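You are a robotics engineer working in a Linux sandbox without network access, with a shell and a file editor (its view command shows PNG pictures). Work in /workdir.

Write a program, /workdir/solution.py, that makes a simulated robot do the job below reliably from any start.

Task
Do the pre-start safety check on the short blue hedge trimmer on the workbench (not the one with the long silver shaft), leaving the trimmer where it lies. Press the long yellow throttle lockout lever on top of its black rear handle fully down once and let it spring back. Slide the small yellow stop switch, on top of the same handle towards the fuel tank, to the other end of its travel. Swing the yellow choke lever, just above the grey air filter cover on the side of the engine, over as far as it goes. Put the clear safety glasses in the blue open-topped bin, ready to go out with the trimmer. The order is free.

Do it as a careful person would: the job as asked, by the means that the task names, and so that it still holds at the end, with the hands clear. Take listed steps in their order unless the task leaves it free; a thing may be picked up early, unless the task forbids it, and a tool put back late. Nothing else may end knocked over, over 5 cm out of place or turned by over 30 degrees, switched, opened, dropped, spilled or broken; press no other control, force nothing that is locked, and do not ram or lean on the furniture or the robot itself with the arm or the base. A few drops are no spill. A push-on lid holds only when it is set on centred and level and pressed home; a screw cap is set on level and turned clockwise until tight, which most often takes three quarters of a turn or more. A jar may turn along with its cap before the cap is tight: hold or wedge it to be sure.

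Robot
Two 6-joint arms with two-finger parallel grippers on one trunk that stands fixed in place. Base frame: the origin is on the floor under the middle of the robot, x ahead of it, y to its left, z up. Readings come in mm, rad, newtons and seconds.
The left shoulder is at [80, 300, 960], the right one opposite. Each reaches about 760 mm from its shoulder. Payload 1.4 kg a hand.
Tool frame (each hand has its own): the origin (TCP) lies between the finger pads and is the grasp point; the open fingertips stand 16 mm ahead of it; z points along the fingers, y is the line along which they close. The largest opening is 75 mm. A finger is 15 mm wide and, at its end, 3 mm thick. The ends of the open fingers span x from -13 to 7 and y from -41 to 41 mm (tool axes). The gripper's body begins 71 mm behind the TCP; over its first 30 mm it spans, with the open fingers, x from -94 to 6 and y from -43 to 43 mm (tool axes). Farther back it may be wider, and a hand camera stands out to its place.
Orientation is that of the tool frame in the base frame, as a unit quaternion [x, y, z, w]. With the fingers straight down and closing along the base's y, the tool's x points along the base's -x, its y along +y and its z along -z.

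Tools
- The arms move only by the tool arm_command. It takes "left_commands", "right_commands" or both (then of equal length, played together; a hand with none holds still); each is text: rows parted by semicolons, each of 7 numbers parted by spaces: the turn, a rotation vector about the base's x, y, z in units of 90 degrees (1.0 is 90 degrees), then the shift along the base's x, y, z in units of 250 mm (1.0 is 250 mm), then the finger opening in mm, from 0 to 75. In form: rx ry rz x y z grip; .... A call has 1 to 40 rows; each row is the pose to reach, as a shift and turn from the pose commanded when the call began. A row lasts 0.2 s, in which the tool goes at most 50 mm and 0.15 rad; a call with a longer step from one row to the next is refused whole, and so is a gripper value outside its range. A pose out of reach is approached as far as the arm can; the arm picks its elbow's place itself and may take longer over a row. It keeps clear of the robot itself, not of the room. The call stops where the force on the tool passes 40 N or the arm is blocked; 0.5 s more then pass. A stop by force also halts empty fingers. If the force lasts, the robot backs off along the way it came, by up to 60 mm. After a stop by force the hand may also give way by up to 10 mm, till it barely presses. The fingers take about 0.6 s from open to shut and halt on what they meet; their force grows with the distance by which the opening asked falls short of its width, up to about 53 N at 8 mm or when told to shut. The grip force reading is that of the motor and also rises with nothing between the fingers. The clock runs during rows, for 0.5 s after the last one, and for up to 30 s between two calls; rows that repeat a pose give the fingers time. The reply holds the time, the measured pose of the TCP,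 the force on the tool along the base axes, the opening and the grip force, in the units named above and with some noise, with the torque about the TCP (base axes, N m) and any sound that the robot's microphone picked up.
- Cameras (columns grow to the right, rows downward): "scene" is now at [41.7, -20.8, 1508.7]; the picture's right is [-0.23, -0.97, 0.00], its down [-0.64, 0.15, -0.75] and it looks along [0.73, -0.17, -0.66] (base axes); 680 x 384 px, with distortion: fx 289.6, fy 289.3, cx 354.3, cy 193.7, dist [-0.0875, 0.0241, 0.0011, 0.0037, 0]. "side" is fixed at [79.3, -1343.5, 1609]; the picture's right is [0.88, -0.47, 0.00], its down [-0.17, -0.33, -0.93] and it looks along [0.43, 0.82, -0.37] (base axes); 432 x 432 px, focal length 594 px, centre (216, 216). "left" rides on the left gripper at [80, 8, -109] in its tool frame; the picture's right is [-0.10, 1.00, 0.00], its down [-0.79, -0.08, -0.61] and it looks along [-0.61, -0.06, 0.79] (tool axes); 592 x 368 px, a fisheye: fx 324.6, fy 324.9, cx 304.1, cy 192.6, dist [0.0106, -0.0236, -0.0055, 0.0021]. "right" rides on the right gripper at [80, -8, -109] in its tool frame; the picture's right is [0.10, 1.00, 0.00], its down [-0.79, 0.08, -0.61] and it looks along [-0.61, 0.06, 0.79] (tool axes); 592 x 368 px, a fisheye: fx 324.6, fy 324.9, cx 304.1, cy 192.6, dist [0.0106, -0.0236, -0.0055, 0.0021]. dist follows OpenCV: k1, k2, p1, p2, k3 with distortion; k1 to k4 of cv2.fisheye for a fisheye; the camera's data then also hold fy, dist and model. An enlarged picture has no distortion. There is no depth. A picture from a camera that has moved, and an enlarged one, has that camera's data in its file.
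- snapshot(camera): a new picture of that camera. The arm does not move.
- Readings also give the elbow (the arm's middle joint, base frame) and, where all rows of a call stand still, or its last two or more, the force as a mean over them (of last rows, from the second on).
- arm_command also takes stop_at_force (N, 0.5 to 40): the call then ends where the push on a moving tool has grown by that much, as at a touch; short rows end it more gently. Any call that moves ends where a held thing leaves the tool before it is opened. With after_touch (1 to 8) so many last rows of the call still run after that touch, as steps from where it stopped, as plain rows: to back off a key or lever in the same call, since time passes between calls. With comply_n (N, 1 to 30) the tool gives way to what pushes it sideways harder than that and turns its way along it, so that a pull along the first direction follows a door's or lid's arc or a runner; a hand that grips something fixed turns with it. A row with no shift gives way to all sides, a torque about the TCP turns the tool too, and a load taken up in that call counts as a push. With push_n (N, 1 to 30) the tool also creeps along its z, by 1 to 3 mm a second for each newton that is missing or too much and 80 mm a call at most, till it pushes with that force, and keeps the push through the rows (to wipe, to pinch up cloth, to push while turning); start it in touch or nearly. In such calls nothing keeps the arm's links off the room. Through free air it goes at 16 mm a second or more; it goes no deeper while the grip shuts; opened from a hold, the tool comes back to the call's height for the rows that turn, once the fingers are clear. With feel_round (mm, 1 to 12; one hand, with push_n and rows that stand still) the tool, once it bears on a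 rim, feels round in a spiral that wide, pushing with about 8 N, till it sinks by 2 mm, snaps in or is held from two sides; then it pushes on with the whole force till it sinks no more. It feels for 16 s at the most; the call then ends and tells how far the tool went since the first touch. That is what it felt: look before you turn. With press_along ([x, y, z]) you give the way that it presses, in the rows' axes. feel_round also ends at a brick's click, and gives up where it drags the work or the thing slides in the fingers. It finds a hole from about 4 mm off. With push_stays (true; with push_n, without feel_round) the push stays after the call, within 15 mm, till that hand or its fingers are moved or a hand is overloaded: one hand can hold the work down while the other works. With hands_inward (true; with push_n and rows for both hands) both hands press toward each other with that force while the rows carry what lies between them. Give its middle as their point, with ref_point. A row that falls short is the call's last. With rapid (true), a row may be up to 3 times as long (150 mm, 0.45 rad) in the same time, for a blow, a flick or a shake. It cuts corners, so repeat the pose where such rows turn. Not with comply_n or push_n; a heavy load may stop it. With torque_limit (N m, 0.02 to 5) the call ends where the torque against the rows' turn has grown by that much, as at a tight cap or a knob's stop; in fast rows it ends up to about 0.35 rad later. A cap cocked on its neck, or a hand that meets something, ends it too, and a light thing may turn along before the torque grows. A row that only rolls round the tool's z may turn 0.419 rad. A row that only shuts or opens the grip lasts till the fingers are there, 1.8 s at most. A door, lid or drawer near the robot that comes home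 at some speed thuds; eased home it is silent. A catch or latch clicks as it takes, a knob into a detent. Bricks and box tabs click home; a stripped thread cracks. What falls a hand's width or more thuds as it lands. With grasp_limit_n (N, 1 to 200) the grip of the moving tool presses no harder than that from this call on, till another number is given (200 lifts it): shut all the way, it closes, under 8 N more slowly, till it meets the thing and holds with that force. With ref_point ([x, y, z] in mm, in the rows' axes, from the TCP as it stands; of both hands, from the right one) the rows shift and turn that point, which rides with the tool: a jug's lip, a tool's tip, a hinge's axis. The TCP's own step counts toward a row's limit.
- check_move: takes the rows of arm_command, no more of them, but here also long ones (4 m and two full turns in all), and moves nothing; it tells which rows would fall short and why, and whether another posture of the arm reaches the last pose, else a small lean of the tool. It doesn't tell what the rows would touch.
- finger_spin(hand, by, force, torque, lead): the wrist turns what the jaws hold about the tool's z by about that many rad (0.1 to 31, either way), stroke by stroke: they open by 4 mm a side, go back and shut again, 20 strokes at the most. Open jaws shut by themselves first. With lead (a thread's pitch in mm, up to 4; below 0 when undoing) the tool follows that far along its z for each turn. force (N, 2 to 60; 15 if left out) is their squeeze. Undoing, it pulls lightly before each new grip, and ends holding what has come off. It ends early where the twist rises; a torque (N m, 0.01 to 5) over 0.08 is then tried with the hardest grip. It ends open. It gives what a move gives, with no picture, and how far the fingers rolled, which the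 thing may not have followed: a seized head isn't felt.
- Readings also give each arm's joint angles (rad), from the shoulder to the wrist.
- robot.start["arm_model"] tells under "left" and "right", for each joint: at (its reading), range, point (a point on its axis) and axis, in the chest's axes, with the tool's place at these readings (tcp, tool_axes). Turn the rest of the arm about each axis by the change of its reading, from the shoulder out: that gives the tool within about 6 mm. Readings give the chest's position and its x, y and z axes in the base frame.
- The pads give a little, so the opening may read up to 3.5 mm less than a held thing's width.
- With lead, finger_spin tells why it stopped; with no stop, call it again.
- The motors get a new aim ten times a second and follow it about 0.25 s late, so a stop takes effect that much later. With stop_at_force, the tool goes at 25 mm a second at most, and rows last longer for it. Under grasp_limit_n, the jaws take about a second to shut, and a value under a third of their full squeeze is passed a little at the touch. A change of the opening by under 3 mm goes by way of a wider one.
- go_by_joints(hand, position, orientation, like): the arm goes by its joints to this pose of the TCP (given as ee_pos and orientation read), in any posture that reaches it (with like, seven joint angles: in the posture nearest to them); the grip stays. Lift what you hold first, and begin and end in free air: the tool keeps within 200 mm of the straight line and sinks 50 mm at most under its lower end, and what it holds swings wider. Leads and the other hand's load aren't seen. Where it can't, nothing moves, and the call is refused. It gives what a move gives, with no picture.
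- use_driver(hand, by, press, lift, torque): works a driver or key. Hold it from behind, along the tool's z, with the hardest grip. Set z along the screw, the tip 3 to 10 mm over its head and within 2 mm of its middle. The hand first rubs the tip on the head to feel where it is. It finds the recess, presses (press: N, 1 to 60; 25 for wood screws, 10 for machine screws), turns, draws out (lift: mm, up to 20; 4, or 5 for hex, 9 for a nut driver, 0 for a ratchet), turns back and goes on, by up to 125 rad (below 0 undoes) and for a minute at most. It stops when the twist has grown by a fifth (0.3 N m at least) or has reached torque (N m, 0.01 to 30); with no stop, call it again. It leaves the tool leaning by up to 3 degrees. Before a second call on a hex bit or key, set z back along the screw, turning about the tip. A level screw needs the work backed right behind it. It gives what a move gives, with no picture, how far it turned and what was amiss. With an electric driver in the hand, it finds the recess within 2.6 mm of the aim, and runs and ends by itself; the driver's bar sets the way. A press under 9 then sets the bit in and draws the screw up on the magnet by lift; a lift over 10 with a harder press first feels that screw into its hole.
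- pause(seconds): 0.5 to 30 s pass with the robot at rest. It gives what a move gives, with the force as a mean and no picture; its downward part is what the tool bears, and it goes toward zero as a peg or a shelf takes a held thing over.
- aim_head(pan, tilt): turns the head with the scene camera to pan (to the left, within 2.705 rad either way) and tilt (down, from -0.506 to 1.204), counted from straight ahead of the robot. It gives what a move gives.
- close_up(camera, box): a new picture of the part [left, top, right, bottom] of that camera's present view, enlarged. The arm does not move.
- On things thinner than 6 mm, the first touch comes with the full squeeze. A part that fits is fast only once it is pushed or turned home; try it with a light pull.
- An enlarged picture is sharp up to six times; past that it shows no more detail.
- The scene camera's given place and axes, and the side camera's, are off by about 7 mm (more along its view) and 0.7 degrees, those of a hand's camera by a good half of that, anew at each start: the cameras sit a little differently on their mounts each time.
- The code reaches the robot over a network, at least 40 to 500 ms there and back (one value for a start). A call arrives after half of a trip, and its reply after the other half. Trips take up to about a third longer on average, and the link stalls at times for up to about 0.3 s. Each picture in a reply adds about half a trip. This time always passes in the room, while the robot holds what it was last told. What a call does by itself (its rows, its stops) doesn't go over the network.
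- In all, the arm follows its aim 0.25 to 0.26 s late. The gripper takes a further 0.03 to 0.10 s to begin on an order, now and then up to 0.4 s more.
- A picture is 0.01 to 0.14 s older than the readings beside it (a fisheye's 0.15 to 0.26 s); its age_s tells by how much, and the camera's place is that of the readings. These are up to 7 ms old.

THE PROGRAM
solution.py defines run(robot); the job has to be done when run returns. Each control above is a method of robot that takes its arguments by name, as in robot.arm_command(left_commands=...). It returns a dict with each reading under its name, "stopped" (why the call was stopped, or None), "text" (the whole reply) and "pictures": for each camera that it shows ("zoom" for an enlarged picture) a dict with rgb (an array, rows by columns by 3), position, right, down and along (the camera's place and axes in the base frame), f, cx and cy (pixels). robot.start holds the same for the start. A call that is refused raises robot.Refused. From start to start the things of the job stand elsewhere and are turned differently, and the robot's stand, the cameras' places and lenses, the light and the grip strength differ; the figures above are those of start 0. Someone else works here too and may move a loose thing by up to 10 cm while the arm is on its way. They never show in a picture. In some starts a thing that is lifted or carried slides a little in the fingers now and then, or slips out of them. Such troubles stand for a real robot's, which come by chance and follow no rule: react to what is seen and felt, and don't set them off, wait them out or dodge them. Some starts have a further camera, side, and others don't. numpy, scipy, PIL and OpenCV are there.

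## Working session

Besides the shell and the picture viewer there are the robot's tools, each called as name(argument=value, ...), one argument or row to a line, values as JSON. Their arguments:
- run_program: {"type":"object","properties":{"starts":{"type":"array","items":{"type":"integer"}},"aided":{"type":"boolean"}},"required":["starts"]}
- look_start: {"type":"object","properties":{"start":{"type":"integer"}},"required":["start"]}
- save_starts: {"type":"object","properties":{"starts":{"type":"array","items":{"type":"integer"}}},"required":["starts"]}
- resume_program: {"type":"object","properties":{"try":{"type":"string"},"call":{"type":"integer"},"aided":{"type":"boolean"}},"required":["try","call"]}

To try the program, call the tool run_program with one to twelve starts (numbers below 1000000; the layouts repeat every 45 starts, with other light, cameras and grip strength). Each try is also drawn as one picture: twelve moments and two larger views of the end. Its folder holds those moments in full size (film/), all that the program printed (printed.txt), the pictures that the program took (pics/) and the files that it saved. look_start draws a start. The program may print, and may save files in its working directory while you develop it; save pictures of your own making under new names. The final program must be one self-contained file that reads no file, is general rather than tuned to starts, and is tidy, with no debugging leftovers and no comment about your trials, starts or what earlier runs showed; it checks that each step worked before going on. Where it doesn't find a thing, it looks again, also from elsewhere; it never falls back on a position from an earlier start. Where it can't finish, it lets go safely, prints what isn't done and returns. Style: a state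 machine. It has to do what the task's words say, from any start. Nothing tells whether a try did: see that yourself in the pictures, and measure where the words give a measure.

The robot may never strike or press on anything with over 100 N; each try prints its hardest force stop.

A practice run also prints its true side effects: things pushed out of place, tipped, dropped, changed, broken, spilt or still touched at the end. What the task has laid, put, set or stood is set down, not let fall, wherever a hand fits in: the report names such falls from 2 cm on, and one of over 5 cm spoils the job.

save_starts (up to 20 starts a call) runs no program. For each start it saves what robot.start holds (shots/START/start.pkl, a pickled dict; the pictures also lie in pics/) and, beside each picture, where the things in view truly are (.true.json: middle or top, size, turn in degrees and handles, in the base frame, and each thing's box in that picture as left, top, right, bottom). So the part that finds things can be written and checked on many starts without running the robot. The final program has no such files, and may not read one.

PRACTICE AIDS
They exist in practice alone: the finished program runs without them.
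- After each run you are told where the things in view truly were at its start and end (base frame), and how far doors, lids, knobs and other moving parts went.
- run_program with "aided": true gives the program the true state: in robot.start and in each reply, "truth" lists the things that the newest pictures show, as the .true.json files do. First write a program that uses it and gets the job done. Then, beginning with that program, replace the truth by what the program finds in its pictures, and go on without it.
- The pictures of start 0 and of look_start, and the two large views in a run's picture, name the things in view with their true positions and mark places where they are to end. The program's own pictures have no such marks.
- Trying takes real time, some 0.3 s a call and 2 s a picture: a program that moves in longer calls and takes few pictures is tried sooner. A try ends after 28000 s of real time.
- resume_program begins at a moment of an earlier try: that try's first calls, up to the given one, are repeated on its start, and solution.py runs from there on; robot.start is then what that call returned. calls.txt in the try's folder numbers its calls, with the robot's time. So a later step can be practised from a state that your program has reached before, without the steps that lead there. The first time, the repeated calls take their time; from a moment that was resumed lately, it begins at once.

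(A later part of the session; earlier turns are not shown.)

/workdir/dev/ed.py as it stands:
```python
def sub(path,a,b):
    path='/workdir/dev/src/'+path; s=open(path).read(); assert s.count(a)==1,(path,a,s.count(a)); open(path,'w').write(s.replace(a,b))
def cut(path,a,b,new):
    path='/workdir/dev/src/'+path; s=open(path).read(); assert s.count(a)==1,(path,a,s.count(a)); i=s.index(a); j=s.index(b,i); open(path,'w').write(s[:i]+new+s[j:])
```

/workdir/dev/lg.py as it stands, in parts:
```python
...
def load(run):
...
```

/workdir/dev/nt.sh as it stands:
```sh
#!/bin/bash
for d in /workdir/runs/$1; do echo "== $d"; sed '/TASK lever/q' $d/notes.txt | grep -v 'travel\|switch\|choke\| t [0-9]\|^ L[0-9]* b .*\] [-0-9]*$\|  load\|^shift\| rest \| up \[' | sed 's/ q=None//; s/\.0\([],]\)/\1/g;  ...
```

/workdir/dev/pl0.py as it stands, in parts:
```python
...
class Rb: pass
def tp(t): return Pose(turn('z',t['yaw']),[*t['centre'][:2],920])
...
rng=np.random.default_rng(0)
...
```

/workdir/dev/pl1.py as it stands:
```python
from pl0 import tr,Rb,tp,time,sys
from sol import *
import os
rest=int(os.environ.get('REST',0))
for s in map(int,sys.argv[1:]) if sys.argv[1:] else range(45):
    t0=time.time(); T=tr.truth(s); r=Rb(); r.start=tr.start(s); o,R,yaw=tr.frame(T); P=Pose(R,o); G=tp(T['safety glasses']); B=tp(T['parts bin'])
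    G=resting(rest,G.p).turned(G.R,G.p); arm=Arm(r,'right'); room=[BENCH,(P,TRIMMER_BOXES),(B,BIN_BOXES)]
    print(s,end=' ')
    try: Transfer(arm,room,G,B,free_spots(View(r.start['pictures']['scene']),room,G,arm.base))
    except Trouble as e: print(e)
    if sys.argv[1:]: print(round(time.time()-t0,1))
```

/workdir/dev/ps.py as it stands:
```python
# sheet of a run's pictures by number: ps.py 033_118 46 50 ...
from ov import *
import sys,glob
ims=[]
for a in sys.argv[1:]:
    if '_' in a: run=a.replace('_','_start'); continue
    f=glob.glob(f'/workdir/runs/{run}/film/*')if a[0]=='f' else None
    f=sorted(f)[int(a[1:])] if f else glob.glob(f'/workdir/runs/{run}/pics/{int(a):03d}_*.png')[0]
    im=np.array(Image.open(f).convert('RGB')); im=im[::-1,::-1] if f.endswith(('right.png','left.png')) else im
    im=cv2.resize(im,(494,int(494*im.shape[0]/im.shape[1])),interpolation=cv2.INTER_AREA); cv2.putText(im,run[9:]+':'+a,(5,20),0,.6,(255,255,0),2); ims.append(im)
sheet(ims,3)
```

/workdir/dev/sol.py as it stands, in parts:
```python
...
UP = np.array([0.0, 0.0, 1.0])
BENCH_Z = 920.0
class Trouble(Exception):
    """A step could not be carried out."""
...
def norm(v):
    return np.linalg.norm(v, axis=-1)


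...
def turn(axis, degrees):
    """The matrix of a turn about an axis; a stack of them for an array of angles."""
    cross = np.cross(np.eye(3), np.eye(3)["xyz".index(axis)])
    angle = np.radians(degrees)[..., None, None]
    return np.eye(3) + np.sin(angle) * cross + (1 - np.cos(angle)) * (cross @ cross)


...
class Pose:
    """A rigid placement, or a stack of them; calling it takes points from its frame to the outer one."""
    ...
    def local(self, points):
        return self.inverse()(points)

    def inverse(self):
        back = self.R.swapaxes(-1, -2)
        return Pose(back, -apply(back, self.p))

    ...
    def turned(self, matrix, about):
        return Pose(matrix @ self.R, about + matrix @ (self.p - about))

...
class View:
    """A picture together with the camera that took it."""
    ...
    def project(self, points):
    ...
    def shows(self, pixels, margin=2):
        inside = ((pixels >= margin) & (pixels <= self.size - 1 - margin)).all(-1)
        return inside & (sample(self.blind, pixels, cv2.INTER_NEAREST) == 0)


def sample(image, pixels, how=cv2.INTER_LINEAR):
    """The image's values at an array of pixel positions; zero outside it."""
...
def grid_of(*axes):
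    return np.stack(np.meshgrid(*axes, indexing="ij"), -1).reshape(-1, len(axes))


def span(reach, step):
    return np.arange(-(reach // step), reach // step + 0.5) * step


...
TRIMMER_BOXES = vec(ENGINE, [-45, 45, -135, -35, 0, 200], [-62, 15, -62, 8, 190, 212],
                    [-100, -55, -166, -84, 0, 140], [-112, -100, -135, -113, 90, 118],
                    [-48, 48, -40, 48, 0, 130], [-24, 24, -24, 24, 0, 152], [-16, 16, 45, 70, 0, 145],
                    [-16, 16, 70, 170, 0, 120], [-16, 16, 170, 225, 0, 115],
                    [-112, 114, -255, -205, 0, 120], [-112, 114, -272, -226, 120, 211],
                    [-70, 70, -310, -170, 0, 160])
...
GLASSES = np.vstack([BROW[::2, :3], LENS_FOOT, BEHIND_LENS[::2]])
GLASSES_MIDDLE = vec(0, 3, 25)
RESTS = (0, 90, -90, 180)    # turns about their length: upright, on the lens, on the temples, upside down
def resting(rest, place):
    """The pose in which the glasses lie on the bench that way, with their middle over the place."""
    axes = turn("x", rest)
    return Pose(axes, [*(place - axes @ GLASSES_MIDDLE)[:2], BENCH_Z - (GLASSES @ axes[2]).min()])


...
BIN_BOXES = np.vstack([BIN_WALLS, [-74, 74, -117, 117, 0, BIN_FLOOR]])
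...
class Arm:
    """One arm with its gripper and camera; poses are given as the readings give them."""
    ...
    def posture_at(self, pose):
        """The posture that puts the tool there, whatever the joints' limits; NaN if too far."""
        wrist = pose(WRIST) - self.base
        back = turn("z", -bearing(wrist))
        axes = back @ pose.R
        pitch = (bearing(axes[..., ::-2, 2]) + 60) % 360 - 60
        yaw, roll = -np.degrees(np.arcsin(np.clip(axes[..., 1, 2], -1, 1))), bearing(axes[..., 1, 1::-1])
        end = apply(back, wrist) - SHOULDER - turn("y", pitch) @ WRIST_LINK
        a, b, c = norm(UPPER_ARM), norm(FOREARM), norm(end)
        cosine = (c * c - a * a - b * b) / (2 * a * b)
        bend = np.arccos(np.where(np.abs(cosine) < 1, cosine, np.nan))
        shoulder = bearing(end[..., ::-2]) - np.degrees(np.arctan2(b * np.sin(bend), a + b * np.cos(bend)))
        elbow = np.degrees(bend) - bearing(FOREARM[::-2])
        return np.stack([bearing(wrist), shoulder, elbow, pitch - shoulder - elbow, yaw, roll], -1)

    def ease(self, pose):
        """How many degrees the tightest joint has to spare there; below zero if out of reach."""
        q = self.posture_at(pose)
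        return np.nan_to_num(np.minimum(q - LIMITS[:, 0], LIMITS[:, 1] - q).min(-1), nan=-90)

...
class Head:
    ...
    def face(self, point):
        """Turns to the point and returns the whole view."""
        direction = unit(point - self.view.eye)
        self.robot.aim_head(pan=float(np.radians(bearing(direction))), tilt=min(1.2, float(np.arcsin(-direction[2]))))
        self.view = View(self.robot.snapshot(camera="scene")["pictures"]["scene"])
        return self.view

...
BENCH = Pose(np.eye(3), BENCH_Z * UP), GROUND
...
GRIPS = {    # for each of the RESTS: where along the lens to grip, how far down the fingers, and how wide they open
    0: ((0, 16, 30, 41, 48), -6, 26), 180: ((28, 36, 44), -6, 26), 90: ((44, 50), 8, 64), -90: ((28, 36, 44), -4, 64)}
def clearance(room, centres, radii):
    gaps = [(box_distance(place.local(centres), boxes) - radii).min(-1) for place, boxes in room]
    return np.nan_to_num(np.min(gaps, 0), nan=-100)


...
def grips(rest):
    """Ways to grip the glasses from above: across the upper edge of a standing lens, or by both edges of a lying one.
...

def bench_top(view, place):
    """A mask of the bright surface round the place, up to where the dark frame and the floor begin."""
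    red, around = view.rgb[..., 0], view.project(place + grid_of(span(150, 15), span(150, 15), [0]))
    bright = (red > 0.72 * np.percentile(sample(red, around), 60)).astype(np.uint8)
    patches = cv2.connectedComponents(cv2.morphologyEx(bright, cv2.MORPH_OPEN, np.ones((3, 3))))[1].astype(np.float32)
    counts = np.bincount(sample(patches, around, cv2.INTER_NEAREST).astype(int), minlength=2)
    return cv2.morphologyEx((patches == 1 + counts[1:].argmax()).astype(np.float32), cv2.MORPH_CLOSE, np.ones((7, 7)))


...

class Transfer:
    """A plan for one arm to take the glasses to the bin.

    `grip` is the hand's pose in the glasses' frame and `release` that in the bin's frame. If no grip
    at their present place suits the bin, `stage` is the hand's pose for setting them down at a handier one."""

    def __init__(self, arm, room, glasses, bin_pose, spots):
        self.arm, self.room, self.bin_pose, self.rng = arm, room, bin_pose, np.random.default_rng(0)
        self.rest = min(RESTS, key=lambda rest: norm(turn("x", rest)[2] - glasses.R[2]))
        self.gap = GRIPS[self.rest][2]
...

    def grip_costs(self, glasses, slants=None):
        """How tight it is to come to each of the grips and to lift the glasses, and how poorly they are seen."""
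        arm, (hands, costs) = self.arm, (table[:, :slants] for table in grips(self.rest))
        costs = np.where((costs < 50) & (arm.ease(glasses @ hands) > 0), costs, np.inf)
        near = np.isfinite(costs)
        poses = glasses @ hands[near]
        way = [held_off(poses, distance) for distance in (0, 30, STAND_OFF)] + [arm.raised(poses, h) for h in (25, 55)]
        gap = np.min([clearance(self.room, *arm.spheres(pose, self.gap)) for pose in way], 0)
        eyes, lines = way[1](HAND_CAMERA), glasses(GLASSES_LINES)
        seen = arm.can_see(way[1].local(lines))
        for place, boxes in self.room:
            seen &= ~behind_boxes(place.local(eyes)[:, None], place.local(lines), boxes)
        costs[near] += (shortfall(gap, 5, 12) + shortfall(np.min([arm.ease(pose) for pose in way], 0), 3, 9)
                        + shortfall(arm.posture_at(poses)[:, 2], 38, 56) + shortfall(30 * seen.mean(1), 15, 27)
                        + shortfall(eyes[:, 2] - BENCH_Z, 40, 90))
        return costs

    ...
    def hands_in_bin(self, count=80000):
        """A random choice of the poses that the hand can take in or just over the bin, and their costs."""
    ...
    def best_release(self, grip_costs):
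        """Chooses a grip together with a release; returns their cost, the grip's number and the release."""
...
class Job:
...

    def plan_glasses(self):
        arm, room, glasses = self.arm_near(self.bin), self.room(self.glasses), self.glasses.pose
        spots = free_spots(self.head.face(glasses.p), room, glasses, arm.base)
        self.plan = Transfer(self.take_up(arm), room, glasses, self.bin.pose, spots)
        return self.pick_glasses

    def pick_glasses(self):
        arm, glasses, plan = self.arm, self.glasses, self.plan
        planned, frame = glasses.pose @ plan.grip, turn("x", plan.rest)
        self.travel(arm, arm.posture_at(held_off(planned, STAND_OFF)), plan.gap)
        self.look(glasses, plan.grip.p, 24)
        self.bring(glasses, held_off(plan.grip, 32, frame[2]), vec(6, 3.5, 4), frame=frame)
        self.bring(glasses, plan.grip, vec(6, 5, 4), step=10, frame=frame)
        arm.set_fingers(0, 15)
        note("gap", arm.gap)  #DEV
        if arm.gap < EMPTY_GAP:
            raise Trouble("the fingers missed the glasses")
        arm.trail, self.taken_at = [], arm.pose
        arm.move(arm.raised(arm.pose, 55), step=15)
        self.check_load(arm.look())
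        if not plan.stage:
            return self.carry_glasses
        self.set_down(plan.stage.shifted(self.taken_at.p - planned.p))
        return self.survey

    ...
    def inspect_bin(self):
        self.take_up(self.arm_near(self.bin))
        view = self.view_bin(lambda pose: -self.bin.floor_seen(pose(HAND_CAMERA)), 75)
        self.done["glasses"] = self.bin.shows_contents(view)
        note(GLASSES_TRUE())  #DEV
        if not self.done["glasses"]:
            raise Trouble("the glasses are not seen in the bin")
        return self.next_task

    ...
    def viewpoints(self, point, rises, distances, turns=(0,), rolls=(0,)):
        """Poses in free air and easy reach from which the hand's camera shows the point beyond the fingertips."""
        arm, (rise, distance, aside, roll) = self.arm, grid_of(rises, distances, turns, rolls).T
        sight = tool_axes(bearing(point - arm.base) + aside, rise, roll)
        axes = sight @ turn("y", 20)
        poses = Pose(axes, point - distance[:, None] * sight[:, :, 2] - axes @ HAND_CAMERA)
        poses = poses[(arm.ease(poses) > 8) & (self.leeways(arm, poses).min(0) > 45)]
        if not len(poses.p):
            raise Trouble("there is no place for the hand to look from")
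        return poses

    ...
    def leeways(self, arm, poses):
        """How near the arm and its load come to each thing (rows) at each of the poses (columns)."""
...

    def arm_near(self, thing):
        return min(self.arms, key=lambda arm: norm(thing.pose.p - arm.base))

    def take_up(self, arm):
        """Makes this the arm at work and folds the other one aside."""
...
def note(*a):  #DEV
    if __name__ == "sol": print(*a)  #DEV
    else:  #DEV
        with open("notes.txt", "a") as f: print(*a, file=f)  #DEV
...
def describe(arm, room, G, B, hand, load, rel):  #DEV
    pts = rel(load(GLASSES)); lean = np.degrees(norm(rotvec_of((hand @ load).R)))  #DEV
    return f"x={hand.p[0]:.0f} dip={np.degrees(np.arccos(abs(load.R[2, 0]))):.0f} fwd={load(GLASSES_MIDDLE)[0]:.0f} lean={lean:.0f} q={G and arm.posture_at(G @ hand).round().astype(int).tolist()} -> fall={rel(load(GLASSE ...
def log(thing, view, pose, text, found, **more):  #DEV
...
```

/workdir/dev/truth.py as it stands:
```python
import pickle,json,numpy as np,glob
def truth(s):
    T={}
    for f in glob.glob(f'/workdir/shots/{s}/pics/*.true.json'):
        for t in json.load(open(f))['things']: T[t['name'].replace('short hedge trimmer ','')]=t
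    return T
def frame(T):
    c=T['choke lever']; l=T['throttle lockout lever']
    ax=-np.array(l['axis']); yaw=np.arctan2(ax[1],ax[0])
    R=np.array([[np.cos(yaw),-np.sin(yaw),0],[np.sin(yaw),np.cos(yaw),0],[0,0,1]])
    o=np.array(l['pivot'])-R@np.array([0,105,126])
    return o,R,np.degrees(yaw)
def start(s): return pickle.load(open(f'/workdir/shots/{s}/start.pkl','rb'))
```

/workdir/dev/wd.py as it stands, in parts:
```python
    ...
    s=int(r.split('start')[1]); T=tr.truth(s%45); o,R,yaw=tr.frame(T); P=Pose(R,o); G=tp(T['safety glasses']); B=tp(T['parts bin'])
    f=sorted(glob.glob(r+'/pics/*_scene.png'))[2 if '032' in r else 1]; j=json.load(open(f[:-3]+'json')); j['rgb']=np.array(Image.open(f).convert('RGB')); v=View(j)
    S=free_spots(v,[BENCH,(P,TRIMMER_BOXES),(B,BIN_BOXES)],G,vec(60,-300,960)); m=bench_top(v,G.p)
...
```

run_program(
  starts=[126,134,171,179],
  aided=true,
)

```text
start 126: the program ran to its end; ended at 49 s after 27 calls; force stops 0; side effects: safety glasses is still touched; trimmer lockout was not taken as far as it goes; trimmer choke was not taken as far as it goes; picture: runs/035_start126/film.png
truly, at the start (base frame, mm): short hedge trimmer throttle lockout lever middle [740.0, 338.0, 1046.0], turned to -0.0 degrees (shut 0.0, open 9.0); short hedge trimmer stop switch middle [740.0, 279.0, 1065.0], slid to -0.0 (shut 0.0, open 11.0); short hedge trimmer choke lever middle [678.0, 67.0, 1065.0], turned to 0.0 degrees (shut 0.0, open 45.0); safety glasses middle [549.0, 10.0, 941.0], turned 103.0 degrees; parts bin middle [751.0, -378.0, 982.0], turned -146.0 degrees; safety glasses right temple middle [525.0, 9.0, 947.0], turned to -0.0 degrees (shut 0.0, open 88.0); safety glasses left temple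 middle [520.0, -1.0, 947.0], turned to 0.0 degrees (shut 0.0, open 88.0); short hedge trimmer primer bulb middle [682.0, 126.0, 995.0], slid to -0.0 (shut 0.0, open 6.0); short hedge trimmer filter cover knob middle [636.0, 73.0, 1023.0], turned to 0.0 degrees (shut 0.0, open 90.0); short hedge trimmer throttle trigger middle [740.0, 300.0, 1012.0], turned to -0.0 degrees (shut 0.0, open 22.0); short hedge trimmer air filter cover middle [651.0, 73.0, 1024.0], turned to 0.0 degrees (shut 0.0, open 100.0); short hedge trimmer fuel cap middle [740.0, 198.0, 1062.0], turned -90.0 degrees; short hedge trimmer starter handle middle [695.0, 163.0, 1123.0], slid to -0.0 (shut 0.0, open 450.0); short hedge trimmer middle [742.0, 154.0, 1024.0], turned -90.0 degrees
truly, at the end (base frame, mm): short hedge trimmer throttle lockout lever middle [740.0, 338.0, 1046.0], turned to -0.0 degrees (shut 0.0, open 9.0); short hedge trimmer stop switch middle [740.0, 279.0, 1065.0], slid to -0.0 (shut 0.0, open 11.0); short hedge trimmer choke lever middle [678.0, 67.0, 1065.0], turned to 0.0 degrees (shut 0.0, open 45.0); safety glasses middle [553.0, -360.0, 1131.0], turned -179.0 degrees; parts bin middle [751.0, -378.0, 982.0], turned -146.0 degrees; safety glasses right temple middle [546.0, -384.0, 1132.0], turned to 0.2 degrees (shut 0.0, open 88.0); safety glasses left temple middle [553.0, -410.0, 1143.0], turned to 18.3 degrees (shut 0.0, open 88.0); short hedge trimmer spark plug boot middle [705.0, -2.0, 1036.0], turned to -0.0 degrees (shut 0.0, open 38.0); short hedge trimmer filter cover knob middle [636.0, 73.0, 1023.0], turned to 0.0 degrees (shut 0.0, open 90.0); short hedge trimmer air filter cover middle [651.0, 73.0, 1024.0], turned to 0.0 degrees (shut 0.0, open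 100.0)
truly, parts that move: short hedge trimmer throttle lockout lever turns from 0 (shut) to 9 (open) degrees: -0 at the start, -0 to -0 on the way, -0 at the end; short hedge trimmer stop switch slides from 0 (shut) to 11 (open) mm: -0 at the start, -0 to -0 on the way, -0 at the end; short hedge trimmer choke lever turns from 0 (shut) to 45 (open) degrees: 0 at the start, 0 to 0 on the way, 0 at the end; safety glasses right temple turns from 0 (shut) to 88 (open) degrees: -0 at the start, -0 to 0.2 on the way, 0.2 at the end; safety glasses left temple turns from 0 (shut) to 88 (open) degrees: 0 at the start, 0 to 18.3 on the way, 18.3 at the end; short hedge trimmer primer bulb slides from 0 (shut) to 6 (open) mm: -0 at the start, -0 to -0 on the way, -0 at the end; short hedge trimmer filter cover knob turns from 0 (shut) to 90 (open) degrees: 0 at the start, 0 to 0 on the way, 0 at the end; short hedge trimmer throttle trigger turns from 0 (shut) to 22 (open) degrees: -0 at the start, -0 to -0 on the way, -0 at the end
Trouble: the place is out of the right arm's reach.
Trouble: the place is out of the right arm's reach.
Trouble: the place is out of the right arm's reach.
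Trouble: the place is out of the right arm's reach.
Trouble: the place is out of the right arm's reach.
Trouble: the place is out of the right arm's reach.
Trouble: the place is out of the right arm's reach.
Trouble: the place is out of the right arm's reach.
Trouble: the place is out of the right arm's reach.
Trouble: the place is out of the right arm's reach.
Trouble: the place is out of the right arm's reach.
Trouble: the place is out of the right arm's reach.
Trouble: the place is out of the right arm's reach.
Trouble: the place is out of the right arm's reach.
Trouble: the place is out of the right arm's reach.
Trouble: the place is out of the right arm's reach.
Trouble: the place is out of the right arm's reach.
Trouble: the place is out of the right arm's reach.
Trouble: the place is out of the right arm's reach.
Not done: glasses.

start 134: the program ran to its end; ended at 539 s after 187 calls; force stops 0; side effects: safety glasses on the floor; trimmer lockout was not taken as far as it goes; trimmer choke was not taken as far as it goes; picture: runs/035_start134/film.png
truly, at the start (base frame, mm): short hedge trimmer throttle lockout lever middle [733.0, 320.0, 1046.0], turned to -0.0 degrees (shut 0.0, open 9.0); short hedge trimmer stop switch middle [733.0, 261.0, 1065.0], slid to -0.0 (shut 0.0, open 11.0); short hedge trimmer choke lever middle [671.0, 49.0, 1065.0], turned to 0.0 degrees (shut 0.0, open 45.0); safety glasses middle [711.0, -202.0, 941.0], turned -169.0 degrees; parts bin middle [716.0, -388.0, 982.0], turned 6.0 degrees; safety glasses right temple middle [712.0, -226.0, 947.0], turned to -0.0 degrees (shut 0.0, open 88.0); safety glasses left temple middle [722.0, -231.0, 947.0], turned to -0.0 degrees (shut 0.0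, open 88.0); short hedge trimmer primer bulb middle [675.0, 108.0, 995.0], slid to -0.0 (shut 0.0, open 6.0); short hedge trimmer throttle trigger middle [733.0, 282.0, 1012.0], turned to -0.0 degrees (shut 0.0, open 22.0); short hedge trimmer filter cover knob middle [629.0, 55.0, 1023.0], turned to 0.0 degrees (shut 0.0, open 90.0); short hedge trimmer air filter cover middle [644.0, 55.0, 1024.0], turned to 0.0 degrees (shut 0.0, open 100.0); short hedge trimmer fuel cap middle [733.0, 180.0, 1062.0], turned -90.0 degrees; short hedge trimmer starter handle middle [688.0, 145.0, 1123.0], slid to -0.0 (shut 0.0, open 450.0); short hedge trimmer middle [735.0, 136.0, 1024.0], turned -90.0 degrees; short hedge trimmer spark plug boot middle [698.0, -20.0, 1036.0], turned to -0.0 degrees (shut 0.0, open 38.0)
truly, at the end (base frame, mm): short hedge trimmer throttle lockout lever middle [733.0, 320.0, 1046.0], turned to -0.0 degrees (shut 0.0, open 9.0); short hedge trimmer stop switch middle [733.0, 261.0, 1065.0], slid to -0.0 (shut 0.0, open 11.0); short hedge trimmer choke lever middle [671.0, 49.0, 1065.0], turned to 0.0 degrees (shut 0.0, open 45.0); safety glasses middle [531.0, -452.0, 20.0], turned -84.0 degrees; parts bin middle [716.0, -388.0, 982.0], turned 6.0 degrees
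truly, parts that move: short hedge trimmer throttle lockout lever turns from 0 (shut) to 9 (open) degrees: -0 at the start, -0 to -0 on the way, -0 at the end; short hedge trimmer stop switch slides from 0 (shut) to 11 (open) mm: -0 at the start, -0 to -0 on the way, -0 at the end; short hedge trimmer choke lever turns from 0 (shut) to 45 (open) degrees: 0 at the start, 0 to 0 on the way, 0 at the end; safety glasses right temple turns from 0 (shut) to 88 (open) degrees: -0 at the start, -0 to 0.3 on the way, 0.2 at the end; safety glasses left temple turns from 0 (shut) to 88 (open) degrees: -0 at the start, -0 to 0.2 on the way, 0.1 at the end; short hedge trimmer primer bulb slides from 0 (shut) to 6 (open) mm: -0 at the start, -0 to -0 on the way, -0 at the end; short hedge trimmer throttle trigger turns from 0 (shut) to 22 (open) degrees: -0 at the start, -0 to -0 on the way, -0 at the end; short hedge trimmer filter cover knob turns from 0 (shut) to 90 (open) degrees: 0 at the start, 0 to 0 on the way, 0 at the end
Trouble: the glasses are not seen in the bin.
Trouble: the glasses are not seen in the bin.
Trouble: the glasses are not seen in the bin.
Trouble: the glasses are not seen in the bin.
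Trouble: the glasses are not seen in the bin.
Not done: glasses.

start 171: the program ran to its end; ended at 165 s after 62 calls; force stops 0; side effects: trimmer lockout was not taken as far as it goes; trimmer choke was not taken as far as it goes; picture: runs/035_start171/film.png
truly, at the start (base frame, mm): short hedge trimmer throttle lockout lever middle [740.0, 338.0, 1046.0], turned to -0.0 degrees (shut 0.0, open 9.0); short hedge trimmer stop switch middle [740.0, 279.0, 1065.0], slid to -0.0 (shut 0.0, open 11.0); short hedge trimmer choke lever middle [678.0, 67.0, 1065.0], turned to 0.0 degrees (shut 0.0, open 45.0); safety glasses middle [549.0, 10.0, 941.0], turned 103.0 degrees; parts bin middle [751.0, -378.0, 982.0], turned -146.0 degrees; safety glasses right temple middle [525.0, 9.0, 947.0], turned to -0.0 degrees (shut 0.0, open 88.0); safety glasses left temple middle [520.0, -1.0, 947.0], turned to 0.0 degrees (shut 0.0, open 88.0); short hedge trimmer primer bulb middle [682.0, 126.0, 995.0], slid to -0.0 (shut 0.0, open 6.0); short hedge trimmer filter cover knob middle [636.0, 73.0, 1023.0], turned to 0.0 degrees (shut 0.0, open 90.0); short hedge trimmer throttle trigger middle [740.0, 300.0, 1012.0], turned to -0.0 degrees (shut 0.0, open 22.0); short hedge trimmer air filter cover middle [651.0, 73.0, 1024.0], turned to 0.0 degrees (shut 0.0, open 100.0); short hedge trimmer fuel cap middle [740.0, 198.0, 1062.0], turned -90.0 degrees; short hedge trimmer starter handle middle [695.0, 163.0, 1123.0], slid to -0.0 (shut 0.0, open 450.0); short hedge trimmer middle [742.0, 154.0, 1024.0], turned -90.0 degrees
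truly, at the end (base frame, mm): short hedge trimmer throttle lockout lever middle [740.0, 338.0, 1046.0], turned to -0.0 degrees (shut 0.0, open 9.0); short hedge trimmer stop switch middle [740.0, 279.0, 1065.0], slid to -0.0 (shut 0.0, open 11.0); short hedge trimmer choke lever middle [678.0, 67.0, 1065.0], turned to 0.0 degrees (shut 0.0, open 45.0); safety glasses middle [593.0, 85.0, 941.0], turned 120.0 degrees; parts bin middle [751.0, -378.0, 982.0], turned -146.0 degrees
truly, parts that move: short hedge trimmer throttle lockout lever turns from 0 (shut) to 9 (open) degrees: -0 at the start, -0 to -0 on the way, -0 at the end; short hedge trimmer stop switch slides from 0 (shut) to 11 (open) mm: -0 at the start, -0 to -0 on the way, -0 at the end; short hedge trimmer choke lever turns from 0 (shut) to 45 (open) degrees: 0 at the start, 0 to 0 on the way, 0 at the end; safety glasses right temple turns from 0 (shut) to 88 (open) degrees: -0 at the start, -0 to 0.9 on the way, 0.9 at the end; safety glasses left temple turns from 0 (shut) to 88 (open) degrees: 0 at the start, 0 to 0.2 on the way, 0.2 at the end; short hedge trimmer primer bulb slides from 0 (shut) to 6 (open) mm: -0 at the start, -0 to -0 on the way, -0 at the end; short hedge trimmer filter cover knob turns from 0 (shut) to 90 (open) degrees: 0 at the start, 0 to 0 on the way, 0 at the end; short hedge trimmer throttle trigger turns from 0 (shut) to 22 (open) degrees: -0 at the start, -0 to -0 on the way, -0 at the end
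Trouble: the glasses could not be recognised from the hand.
Trouble: there is no way to take the glasses to the bin.
Trouble: there is no way to take the glasses to the bin.
Trouble: there is no way to take the glasses to the bin.
Trouble: there is no way to take the glasses to the bin.
Trouble: there is no way to take the glasses to the bin.
Not done: glasses.

start 179: the program ran to its end; ended at 471 s after 190 calls; force stops 0; side effects: safety glasses on the floor; trimmer lockout was not taken as far as it goes; trimmer choke was not taken as far as it goes; picture: runs/035_start179/film.png
truly, at the start (base frame, mm): short hedge trimmer throttle lockout lever middle [733.0, 320.0, 1046.0], turned to -0.0 degrees (shut 0.0, open 9.0); short hedge trimmer choke lever middle [671.0, 49.0, 1065.0], turned to 0.0 degrees (shut 0.0, open 45.0); safety glasses middle [711.0, -202.0, 941.0], turned -169.0 degrees; parts bin middle [716.0, -388.0, 982.0], turned 6.0 degrees; safety glasses right temple middle [712.0, -226.0, 947.0], turned to -0.0 degrees (shut 0.0, open 88.0); safety glasses left temple middle [722.0, -231.0, 947.0], turned to -0.0 degrees (shut 0.0, open 88.0); short hedge trimmer primer bulb middle [675.0, 108.0, 995.0], slid to -0.0 (shut 0.0, open 6.0); short hedge trimmer throttle trigger middle [733.0, 282.0, 1012.0], turned to -0.0 degrees (shut 0.0, open 22.0); short hedge trimmer filter cover knob middle [629.0, 55.0, 1023.0], turned to 0.0 degrees (shut 0.0, open 90.0); short hedge trimmer air filter cover middle [644.0, 55.0, 1024.0], turned to 0.0 degrees (shut 0.0, open 100.0); short hedge trimmer fuel cap middle [733.0, 180.0, 1062.0], turned -90.0 degrees; short hedge trimmer starter handle middle [688.0, 145.0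, 1123.0], slid to -0.0 (shut 0.0, open 450.0); short hedge trimmer middle [735.0, 136.0, 1024.0], turned -90.0 degrees; short hedge trimmer spark plug boot middle [698.0, -20.0, 1036.0], turned to -0.0 degrees (shut 0.0, open 38.0)
truly, at the end (base frame, mm): short hedge trimmer throttle lockout lever middle [733.0, 320.0, 1046.0], turned to -0.0 degrees (shut 0.0, open 9.0); short hedge trimmer stop switch middle [733.0, 261.0, 1065.0], slid to -0.0 (shut 0.0, open 11.0); short hedge trimmer choke lever middle [671.0, 49.0, 1065.0], turned to 0.0 degrees (shut 0.0, open 45.0); safety glasses middle [247.0, -197.0, 21.0], turned 165.0 degrees; parts bin middle [716.0, -388.0, 982.0], turned 6.0 degrees
truly, parts that move: short hedge trimmer throttle lockout lever turns from 0 (shut) to 9 (open) degrees: -0 at the start, -0 to -0 on the way, -0 at the end; short hedge trimmer choke lever turns from 0 (shut) to 45 (open) degrees: 0 at the start, 0 to 0 on the way, 0 at the end; safety glasses right temple turns from 0 (shut) to 88 (open) degrees: -0 at the start, -0 to 0.1 on the way, -0 at the end; safety glasses left temple turns from 0 (shut) to 88 (open) degrees: -0 at the start, -0 to 1.6 on the way, 1.5 at the end; short hedge trimmer primer bulb slides from 0 (shut) to 6 (open) mm: -0 at the start, -0 to -0 on the way, -0 at the end; short hedge trimmer throttle trigger turns from 0 (shut) to 22 (open) degrees: -0 at the start, -0 to -0 on the way, -0 at the end; short hedge trimmer filter cover knob turns from 0 (shut) to 90 (open) degrees: 0 at the start, 0 to 0 on the way, 0 at the end; short hedge trimmer air filter cover turns from 0 (shut) to 100 (open) degrees: 0 at the start, 0 to 0 on the way, 0 at the end
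Trouble: the hand could not be lined up with the glasses.
Trouble: the glasses are not seen in the bin.
Trouble: the glasses are not seen in the bin.
Trouble: the glasses are not seen in the bin.
Not done: glasses.
```

```bash
cd /workdir/dev; ./nt.sh '035_*' 70
```

```text
== /workdir/runs/035_start126
TASK glasses 1|direct 74 52|plan 0 74 28 x=-12 dip=84 lean=30 q=[28 45 57 48 3 110] -> fall=32 low=2 tilt=62 roll=-11 clear=4 q=[2 59 30 36 2 -12]| L4 g 0.80 j=17/5 tip=[-12 8 67]| L5 g 0.71 j=4/1 tip=[-7 -7 52]| L6 g 0.79 j=4/2 tip=[ -2 -26 23]|gap 5.4| L7 g held 0.69/0.59 j=7/3 tip=[ 2 -19 21]| !! None ["right hand out of reach approached as far as the arm can: row 20 (row 20: the arm can't take that pose from this posture; short by 8.0 mm a| L8 b 0.86/0.73 j=19/4 tip=[ 151 -148 202]| L9 g held 0.68/0.60 j=4/3 tip=[ 5 -20 19]|re 63 f40|TROUBLE the place is out of the right arm's reach|TROUBLE the place is out of the right arm's reach|TROUBLE the place is out of the right arm's reach|TROUBLE the place is out of the right arm's reach|TROUBLE the place is out of the right arm's reach|TROUBLE the place is out of the right arm's reach|TROUBLE the place is out of the right arm's reach|TROUBLE the place is out of the right arm's reach|TROUBLE the place is out of the right arm's reach|TROUBLE the place is out of the right arm's reach|TROUBLE the place is out of the right arm's reach|TROUBLE the place is out of the right arm's reach|TROUBLE the place is out of the right arm's reach|TROUBLE the place is out of the right arm's reach|TROUBLE the place is out of the right arm's reach|TROUBLE the place is out of the right arm's reach|TROUBLE the place is out of the right arm's reach|TROUBLE the place is out of the right arm's reach|TROUBLE the place is out of the right arm's reach|
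== /workdir/runs/035_start134
TASK glasses 1|direct 511 22|staged 98 x=-38 dip=64 lean=0 -> fall=32 low=11 tilt=34 roll=12 clear=2 q=[-8 58 31 31 -27 -2]|stage [ 556. -515. 945.] 131 [-15. 23. 93. 21. 13. -14.]|plan 0 98 19 x=49 dip=57 lean=20 q=[8 45 57 34 -13 -40] -> fall=48 low=22 tilt=48 roll=43 clear=1 q=[-5 54 27 54 0 72]| L4 g 0.92 j=16/3 tip=[94 -6 93]| L5 g 0.81 j=4/1 tip=[54 -4 40]| err [-1.5 1.1 3.3]| err [-0.7 0.2 0.1]| L6 g 0.78 j=4/1 tip=[57 -9 46]| err [ 2.3 0.9 -2.4]| L7 g 0.79 j=1/0 tip=[55 -6 49]| L8 g 0.74 j=2/1 tip=[41 -4 21]|gap 4.3|release [0.8 1.8 0.8] 4.1 [-5. 1.8 -1.7]|[([565 -526 947] 130 19 [907 986])|gap 0.0|TASK glasses 2| L53 b 0.89/0.96 j=19/3 tip=[-121 32 194]| pale 0 0.6|[([531 -452 20] -84 90 [-4 45])|TROUBLE the glasses are not seen in the bin|TASK glasses 3| L101 b 0.89/0.96 j=20/4 tip=[-121 32 195]| pale 0 0.6|[([531 -452 20] -84 90 [-4 45])|TROUBLE the glasses are not seen in the bin|TASK glasses 4| L150 b 0.89/0.98 j=20/4 tip=[-122 30 196]| pale 0 0.6|[([531 -452 20] -84 90 [-4 45])|TROUBLE the glasses are not seen in the bin|TASK glasses 5| L200 b 0.89/0.98 j=20/4 tip=[-122 30 195]| pale 0 0.4|[([531 -452 20] -84 90 [-4 45])|TROUBLE the glasses are not seen in the bin|TASK glasses 6| L249 b 0.89/1.00 j=20/4 tip=[-123 31 195]| pale 0 0.4|[([531 -452 20] -84 90 [-4 45])|TROUBLE the glasses are not seen in the bin|
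== /workdir/runs/035_start171
TASK glasses 1|direct 79 147|staged 71 x=-48 dip=61 lean=0 -> fall=27 low=1 tilt=47 roll=10 clear=3 q=[6 58 49 -7 39 17]|plan 0 79 29 x=-12 dip=84 lean=30 q=[29 45 57 47 7 111] -> fall=36 low=2 tilt=63 roll=-4 clear=3 q=[1 59 30 35 -2 -5]| L4 g 0.27 LOST j=38/13 tip=[-34 -9 70]|TROUBLE the glasses could not be recognised from the hand|TASK glasses 2|direct 10000 159|staged 10000 |TROUBLE there is no way to take the glasses to the bin|TASK glasses 3|direct 10000 160|staged 10000 |TROUBLE there is no way to take the glasses to the bin|TASK glasses 4|direct 10000 164|staged 10000 |TROUBLE there is no way to take the glasses to the bin|TASK glasses 5|direct 10000 158|staged 10000 |TROUBLE there is no way to take the glasses to the bin|TASK glasses 6|direct 10000 163|staged 10000 |TROUBLE there is no way to take the glasses to the bin|
== /workdir/runs/035_start179
TASK glasses 1|direct 617 6|staged 209 x=-30 dip=45 lean=0 -> fall=31 low=13 tilt=33 roll=19 clear=0 q=[-5 67 27 10 33 27]|stage [ 607. -547. 945.] 131 [-19. 42. 58. 43. 5. -10.]|plan 0 209 23 x=49 dip=61 lean=30 q=[11 47 56 31 -1 -45] -> fall=27 low=23 tilt=26 roll=24 clear=-11 q=[0 53 39 42 24 52]| L4 g 0.90 j=13/4 tip=[87 -5 91]| L5 g 0.78 j=9/2 tip=[57 -6 36]| L6 g 0.89 j=4/1 tip=[ 59 -10 50]| err [ 0.1 2.1 -1.8]| L7 g 0.89 j=4/1 tip=[59 -8 51]| err [ 0.5 -1.5 1.7]| L8 g 0.87 j=2/0 tip=[60 -5 44]| L9 g 0.81 j=7/2 tip=[38 -3 14]| L10 g 0.77 j=1/1 tip=[39 -1 22]|gap 3.4| L11 g held 0.78/0.53 j=14/7 tip=[51 -5 30]|release [-2.6 1.6 -8.2] 3.4 [-1.2 0. 0.5]|[([608 -552 946] 131 11 [917 974])|gap 0.0|TASK glasses 2|direct 109 622|staged 69 x=37 dip=74 lean=0 -> fall=30 low=2 tilt=46 roll=-13 clear=2 q=[-5 60 30 26 10 -10]|stage [ 231. -684. 944.] -173 [-74. 21. 90. 57. -41. -67.]|plan 0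 69 21 x=-18 dip=49 lean=20 q=[-25 55 41 38 10 40] -> fall=46 low=32 tilt=28 roll=14 clear=2 q=[-9 62 28 27 -28 2]| L25 g 0.92 j=19/4 tip=[-4 2 85]| L26 g 0.84 j=3/2 tip=[-11 -11 44]| L27 g 0.81 j=2/1 tip=[-10 -15 45]| L28 g 0.72 j=10/1 tip=[-26 -23 26]| err [ 0.5 0.8 -14.8]|TROUBLE the hand could not be lined up with the glasses|TASK glasses 3|direct 110 504|staged 70 x=36 dip=79 lean=0 -> fall=31 low=2 tilt=50 roll=-11 clear=1 q=[-5 59 30 28 8 -8]|stage [ 231. -684. 944.] 172 [-78. 12. 102. 47. -40. -74.]|plan 0 70 13 x=18 dip=49 lean=10 q=[-23 48 51 37 6 23] -> fall=58 low=44 tilt=28 roll=14 clear=2 q=[-9 62 27 27 -28 2]| L45 g 0.83 j=18/5 tip=[30 1 84]| L46 g 0.78 j=3/1 tip=[ 23 -13 44]| L47 g 0.66 j=1/1 tip=[ 12 -19 20]|gap 4.1| L48 g held 0.69/0.59 j=3/6 tip=[ 10 -19 21]|release [2.3 0.5 0.9] 4.1 [ 0.4 1.3 -1. ]|[([218 -679 939] 175 10 [909 970])|gap 0.0|TASK glasses 4| L94 b 0.82/1.00 j=16/4 tip=[-111 18 192]| pale 0 0.6|[([247 -197 21] 165 180 [0 43])|TROUBLE the glasses are not seen in the bin|TASK glasses 5| L144 b 0.83/0.98 j=18/3 tip=[-110 22 200]| pale 0 0.6|[([247 -197 21] 165 180 [0 43])|TROUBLE the glasses are not seen in the bin|TASK glasses 6| L193 b 0.87/0.98 j=17/3 tip=[-112 22 195]| pale 0 0.6|[([247 -197 21] 165 180 [0 43])|TROUBLE the glasses are not seen in the bin|
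```

```bash
cd /workdir/dev; cat > be.py <<'EOF'
from ov import *
import truth as tr,sys,glob,json
def bench_edge(view, trimmer):
    edges = grid_of(np.arange(-420, -130, 4), span(20, 1))
    frames = Pose(turn("z", trimmer.yaw + edges[:, 1]), trimmer(np.outer(edges[:, 0], [1, 0, 0])))
    inner, outer = (view.project(frames(grid_of([x], np.linspace(-700, 300, 60), [0]))) for x in (6, -6))
    shade = np.log(view.rgb[..., 0] + 10)
    step = np.clip(sample(shade, inner) - sample(shade, outer), -0.3, 0.3) * (view.shows(inner) & view.shows(outer))
    s=step.mean(1); k=s.argmax(); same=edges[:,1]==edges[k,1]
    return frames[k], edges[k], s[k], s[same]
ims=[]
for r in sorted(glob.glob('/workdir/runs/03[0125]_*')):
    s=int(r.split('start')[1]); T=tr.truth(s%45); o,R,yaw=tr.frame(T); P=Pose(R,o)
    f=sorted(glob.glob(r+'/pics/*_scene.png'))[1]; j=json.load(open(f[:-3]+'json')); j['rgb']=np.array(Image.open(f).convert('RGB')); v=View(j)
    F,e,sc,prof=bench_edge(v,P); xs=np.arange(-420,-130,4); pk=[(int(xs[i]),round(float(prof[i]),2)) for i in range(1,len(xs)-1) if prof[i]>=prof[i-1] and prof[i]>prof[i+1] and prof[i]>.1]
    ed=T.get('ear defenders'); print(s,int(e[1]),pk,ed and P.local(ed['centre'])[:2].round().astype(int).tolist(),end=' | ')
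print()
print(sorted(int(Pose(*tr.frame(tr.truth(s))[1::-1]).local(tr.truth(s)['safety glasses']['centre'])[0]) for s in range(45)))
EOF
python3 be.py; python3 ps.py 035_134 f3 f4 035_179 f3
```

```text
46 0 [(-272, 0.17), (-240, 0.23), (-216, 0.29)] None | 48 -1 [(-228, 0.2), (-208, 0.26)] None | 49 0 [(-288, 0.19), (-260, 0.24), (-236, 0.27)] None | 51 1 [(-268, 0.16), (-240, 0.22), (-212, 0.3)] None | 53 0 [(-240, 0.23), (-216, 0.3)] None | 54 0 [(-252, 0.2), (-216, 0.24), (-192, 0.3)] None | 55 0 [(-268, 0.18), (-240, 0.24), (-216, 0.3)] None | 56 0 [(-240, 0.24), (-220, 0.3)] None | 57 1 [(-260, 0.29), (-236, 0.28)] None | 58 -1 [(-268, 0.19), (-240, 0.18), (-212, 0.29)] None | 59 0 [(-248, 0.21), (-228, 0.25)] None | 61 0 [(-232, 0.25), (-212, 0.3)] None | 62 -1 [(-240, 0.22), (-220, 0.3)] None | 64 0 [(-244, 0.23), (-224, 0.3)] None | 65 0 [(-224, 0.23), (-208, 0.3)] None | 66 0 [(-240, 0.24), (-220, 0.28)] None | 67 1 [(-240, 0.24), (-216, 0.24)] None | 70 0 [(-396, 0.12), (-200, 0.12), (-176, 0.3)] None | 71 1 [(-232, 0.16), (-216, 0.3)] None | 72 0 [(-240, 0.18), (-224, 0.27)] None | 113 -1 [(-308, 0.17), (-256, 0.22), (-228, 0.3)] None | 114 0 [(-276, 0.2), (-252, 0.22), (-220, 0.3)] None | 118 0 [(-300, 0.17), (-256, 0.18), (-224, 0.3)] None | 121 0 [(-288, 0.16), (-268, 0.12), (-236, 0.19), (-200, 0.3)] None | 126 0 [(-300, 0.18), (-280, 0.14), (-252, 0.12), (-216, 0.29)] None | 134 0 [(-272, 0.19), (-252, 0.11), (-196, 0.17), (-168, 0.3)] None | 126 0 [(-300, 0.18), (-280, 0.14), (-252, 0.12), (-216, 0.29)] None | 134 0 [(-272, 0.19), (-252, 0.11), (-196, 0.16), (-168, 0.3)] None | 171 -1 [(-292, 0.17), (-240, 0.24), (-212, 0.28)] None | 179 0 [(-268, 0.19), (-248, 0.13), (-188, 0.17), (-160, 0.3)] None | 
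[-201, -196, -192, -191, -191, -188, -188, -183, -183, -180, -178, -178, -177, -177, -177, -177, -177, -175, -174, -172, -167, -164, -163, -162, -162, -161, -159, -159, -156, -154, -152, -149, -143, -138, -130, -129, -129, -129, -129, -129, -129, -123, -90, -26, -22]
(308, 1482, 3)
```

```bash
cd /workdir/dev; grep '!!\|replan' ../runs/035_start126/notes.txt | cut -c1-330; python3 - <<'EOF'
from lg import *
from pl0 import Rb,tr
r=Rb(); r.start=tr.start(36); arm=Arm(r,'right'); L=load('035_start126')
for i in (6,7,9): print(arm.posture_at(L[i]['T']).round(), L[i]['T'].p.round(), L[i]['T'].R[:,2].round(2))
print(np.degrees([j['range'] for j in r.start['arm_model']['right']['joints']]).round().tolist() if 'joints' in r.start['arm_model']['right'] else r.start['arm_model']['right'].keys())
EOF
```

```text
  !! None ["right hand out of reach, approached as far as the arm can: row 20 (row 20: the arm can't take that pose from this posture; short by 8.0 mm and 0.035 rad)"]
replan 63 x=-4 dip=80 fwd=-1 lean=0 q=None -> fall=40 low=9 tilt=63 roll=-12 clear=2 q=[1, 59, 28, 35, 1, -15]
[ 30.  41.  62.  43.   7. 111.] [568.  15. 968.] [ 0.54  0.17 -0.82]
[ 30.  36.  61.  43.   7. 111.] [ 566.   12. 1021.] [ 0.6   0.21 -0.77]
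[-6. nan nan nan -2.  3.] [ 549. -345. 1152.] [ 0.7  -0.04 -0.71]
dict_keys(['at', 'range', 'point', 'axis', 'slides', 'tcp', 'tool_axes'])
```

```bash
cd /workdir/dev; python3 - <<'EOF'
from ed import *
sub('30_arm.py','np.arccos(np.where(np.abs(cosine) < 1, cosine, np.nan))','np.arccos(np.where(cosine < 1.1, np.clip(cosine, -1, 1), np.nan))')
sub('30_arm.py','NaN if too far.','NaN if much too far.')
p='50_job.py'
sub(p,'poses = poses[(arm.ease(poses) > 8) & (self.leeways(arm, poses).min(0) > 45)]','poses = poses[(arm.ease(poses) > 8) & (arm.posture_at(poses)[:, 2] > 42) & (self.leeways(arm, poses).min(0) > 45)]')
cut(p,'    def plan_glasses(self):','    def pick_glasses','''    def plan_glasses(self):
        room, glasses = self.room(self.glasses), self.glasses.pose
        spots = free_spots(bench_edge(self.head.face(glasses.p), self.trimmer.pose), room, glasses)
        self.plan = Transfer(self.arms_near(self.bin), room, glasses, self.bin.pose, spots)
        self.take_up(self.plan.arm)
        return self.pick_glasses

''')
sub(p,'self.take_up(self.arm_near(self.bin))\n        view','self.take_up(self.arms_near(self.bin)[0])\n        view')
sub(p,'''    def arm_near(self, thing):
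        return min(''','''    def arms_near(self, thing):
        return sorted(''')
p='38_plan.py'
cut(p,'def bench_top(','class Transfer','''def bench_edge(view, trimmer):
    """A frame on the bench's front edge, with x inwards: the innermost long line at which the light drops."""
    offset, yaw = grid_of(range(-420, -110, 4), span(20, 1)).T
    frames = Pose(turn("z", trimmer.yaw + yaw), trimmer(np.outer(offset, [1, 0, 0])))
    inner, outer = (view.project(frames(grid_of([x], range(-700, 300, 16), [0]))) for x in (6, -6))
    shade = np.log(view.rgb[..., 0] + 10)
    drop = (np.clip(sample(shade, inner) - sample(shade, outer), -0.3, 0.3) * view.shows(outer)).mean(1)
    note("edge", offset[np.flatnonzero(drop >= 0.85 * drop.max())[-1]], drop.max().round(2))  #DEV
    return frames[np.flatnonzero(drop >= 0.85 * drop.max())[-1]]


def free_spots(edge, room, glasses):
    """Other poses for the glasses on the bench, safely away from its edge and clear of the things on it."""
    inwards, along, yaw = grid_of(range(50, 230, 15), span(420, 30), range(0, 360, 15)).T
    middle, turns = glasses(GLASSES_MIDDLE) * [1, 1, 0] + BENCH_Z * UP, turn("z", yaw)
    places = edge(np.c_[inwards, edge.local(middle)[1] + along, 0 * along])
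    spots = Pose(turns @ glasses.R, places + turns @ (glasses.p - middle))
    points = spots(GLASSES[::2])
    return spots[(edge.local(points)[..., 0].min(1) > 10) & (clearance(room[1:], points, 0) > 30)]


''')
cut(p,'    """A plan for one arm','    def grip_costs','''    """A plan to take the glasses to the bin, with the first of the arms.

    `grip` is the hand's pose in the glasses' frame and `release` that in the bin's frame. If no grip at their
    present place suits the bin, `stage` is the hand's pose for setting them down at a handier one; that may
    fall to either arm."""

    def __init__(self, arms, room, glasses, bin_pose, spots):
        self.arm, self.room, self.bin_pose, self.rng = arms[0], room, bin_pose, np.random.default_rng(0)
        self.rest = min(RESTS, key=lambda rest: norm(turn("x", rest)[2] - glasses.R[2]))
        self.gap, self.stage, self.starts = GRIPS[self.rest][2], None, self.hands_in_bin()
        hands, picking = grips(self.rest)[0], np.array([self.grip_costs(arm, glasses) for arm in arms])
        mover, (cost, chosen, self.release) = 0, self.best_release(picking[0].min(1))
        note("direct", round(min(cost, 1e4)), len(spots.p))  #DEV
        spots = spots[norm(spots.p - self.arm.base) < 640]
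        if cost > 65 and len(spots.p):
            spots = spots[self.rng.permutation(len(spots.p))[:300]]
            setting = np.array([[self.grip_costs(arm, spot, 5) for spot in spots] for arm in arms])
            moving = picking.min(2)[:, None] + setting.min(3)    # by arm, spot and grip
            regripping = moving.min((0, 2))[:, None] + setting[0].min(2)
            staged, second, release = self.best_release(regripping.min(0))
            note("staged", round(min(staged, 1e4)), describe(self.arm, room, None, bin_pose, hands[second, 0], hands[second, 0].inverse(), release) if release else "")  #DEV
            if staged < cost - 5:
                cost, spot = staged, regripping[:, second].argmin()
                mover, chosen = np.unravel_index(moving[:, spot].argmin(), moving[:, spot].shape)
                self.arm, self.stage = arms[mover], spots[spot] @ hands[chosen, setting[mover, spot, chosen].argmin()]
                note("stage", self.arm.side, spots[spot](GLASSES_MIDDLE).round(), round(spots[spot].yaw), self.arm.posture_at(self.stage).round())  #DEV
        if cost > 600:
            raise Trouble("there is no way to take the glasses to the bin")
        self.grip, self.load = hands[chosen, picking[mover, chosen].argmin()], hands[chosen, 0].inverse()
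        self.release_cost = cost - picking[mover, chosen].min()
        note("plan", self.rest, round(cost), round(picking[mover, chosen].min()), describe(self.arm, room, glasses, bin_pose, self.grip, self.load, self.release or self.grip))  #DEV

''')
sub(p,'def grip_costs(self, glasses, slants=None):','def grip_costs(self, arm, glasses, slants=None):')
sub(p,'arm, (hands, costs) = self.arm, (table[:, :slants] for table in grips(self.rest))','hands, costs = (table[:, :slants] for table in grips(self.rest))')
sub(p,'''        near = np.isfinite(costs)
''','''        near = np.isfinite(costs)
        if not near.any():
            return costs
''')
open('pl1.py','w').write('''from pl0 import tr,Rb,tp,time,sys
from sol import *
import os
rest=int(os.environ.get('REST',0))
for a in sys.argv[1:] or map(str,range(45)):
    s,*g=map(int,a.split(','))
    t0=time.time(); T=tr.truth(s); r=Rb(); r.start=tr.start(s); o,R,yaw=tr.frame(T); P=Pose(R,o); G=tp(T['safety glasses']); B=tp(T['parts bin'])
    if g: G=Pose(turn('z',g[2]),[*g[:2],920])
    G=resting(rest,G.p).turned(G.R,G.p); arms=[Arm(r,'right'),Arm(r,'left')]; room=[BENCH,(P,TRIMMER_BOXES),(B,BIN_BOXES)]
    print(a,end=' ')
    try: Transfer(arms,room,G,B,free_spots(bench_edge(View(r.start['pictures']['scene']),P),room,G))
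    except Trouble as e: print(e)
    if sys.argv[1:]: print(round(time.time()-t0,1))
''')
EOF
./build.sh xg.py; python3 pl1.py 36 44 23 36,593,85,120 | sed 's/, / /g' | cut -c1-170
```

```text
36 edge -208.0 0.21Traceback (most recent call last):
  File "/workdir/dev/pl1.py", line 11, in <module>
    try: Transfer(arms,room,G,B,free_spots(bench_edge(View(r.start['pictures']['scene']),P),room,G))
         ~~~~~~~~^^^^^^^^^^^^^^^^^^^^^^^^^^^^^^^^^^^^^^^^^^^^^^^^^^^^^^^^^^^^^^^^^^^^^^^^^^^^^^^^^^^
  File "/workdir/dev/sol.py", line 1175, in __init__
    self.gap, self.stage, self.starts = GRIPS[self.rest][2], None, self.hands_in_bin()
                                                                   ~~~~~~~~~~~~~~~~~^^
  File "/workdir/dev/sol.py", line 1244, in hands_in_bin
    hands = hands[clearance(self.room, *arm.spheres(bin_pose @ hands, self.gap)) > 1][:2500]
                                                                      ^^^^^^^^
AttributeError: 'Transfer' object has no attribute 'gap'
```

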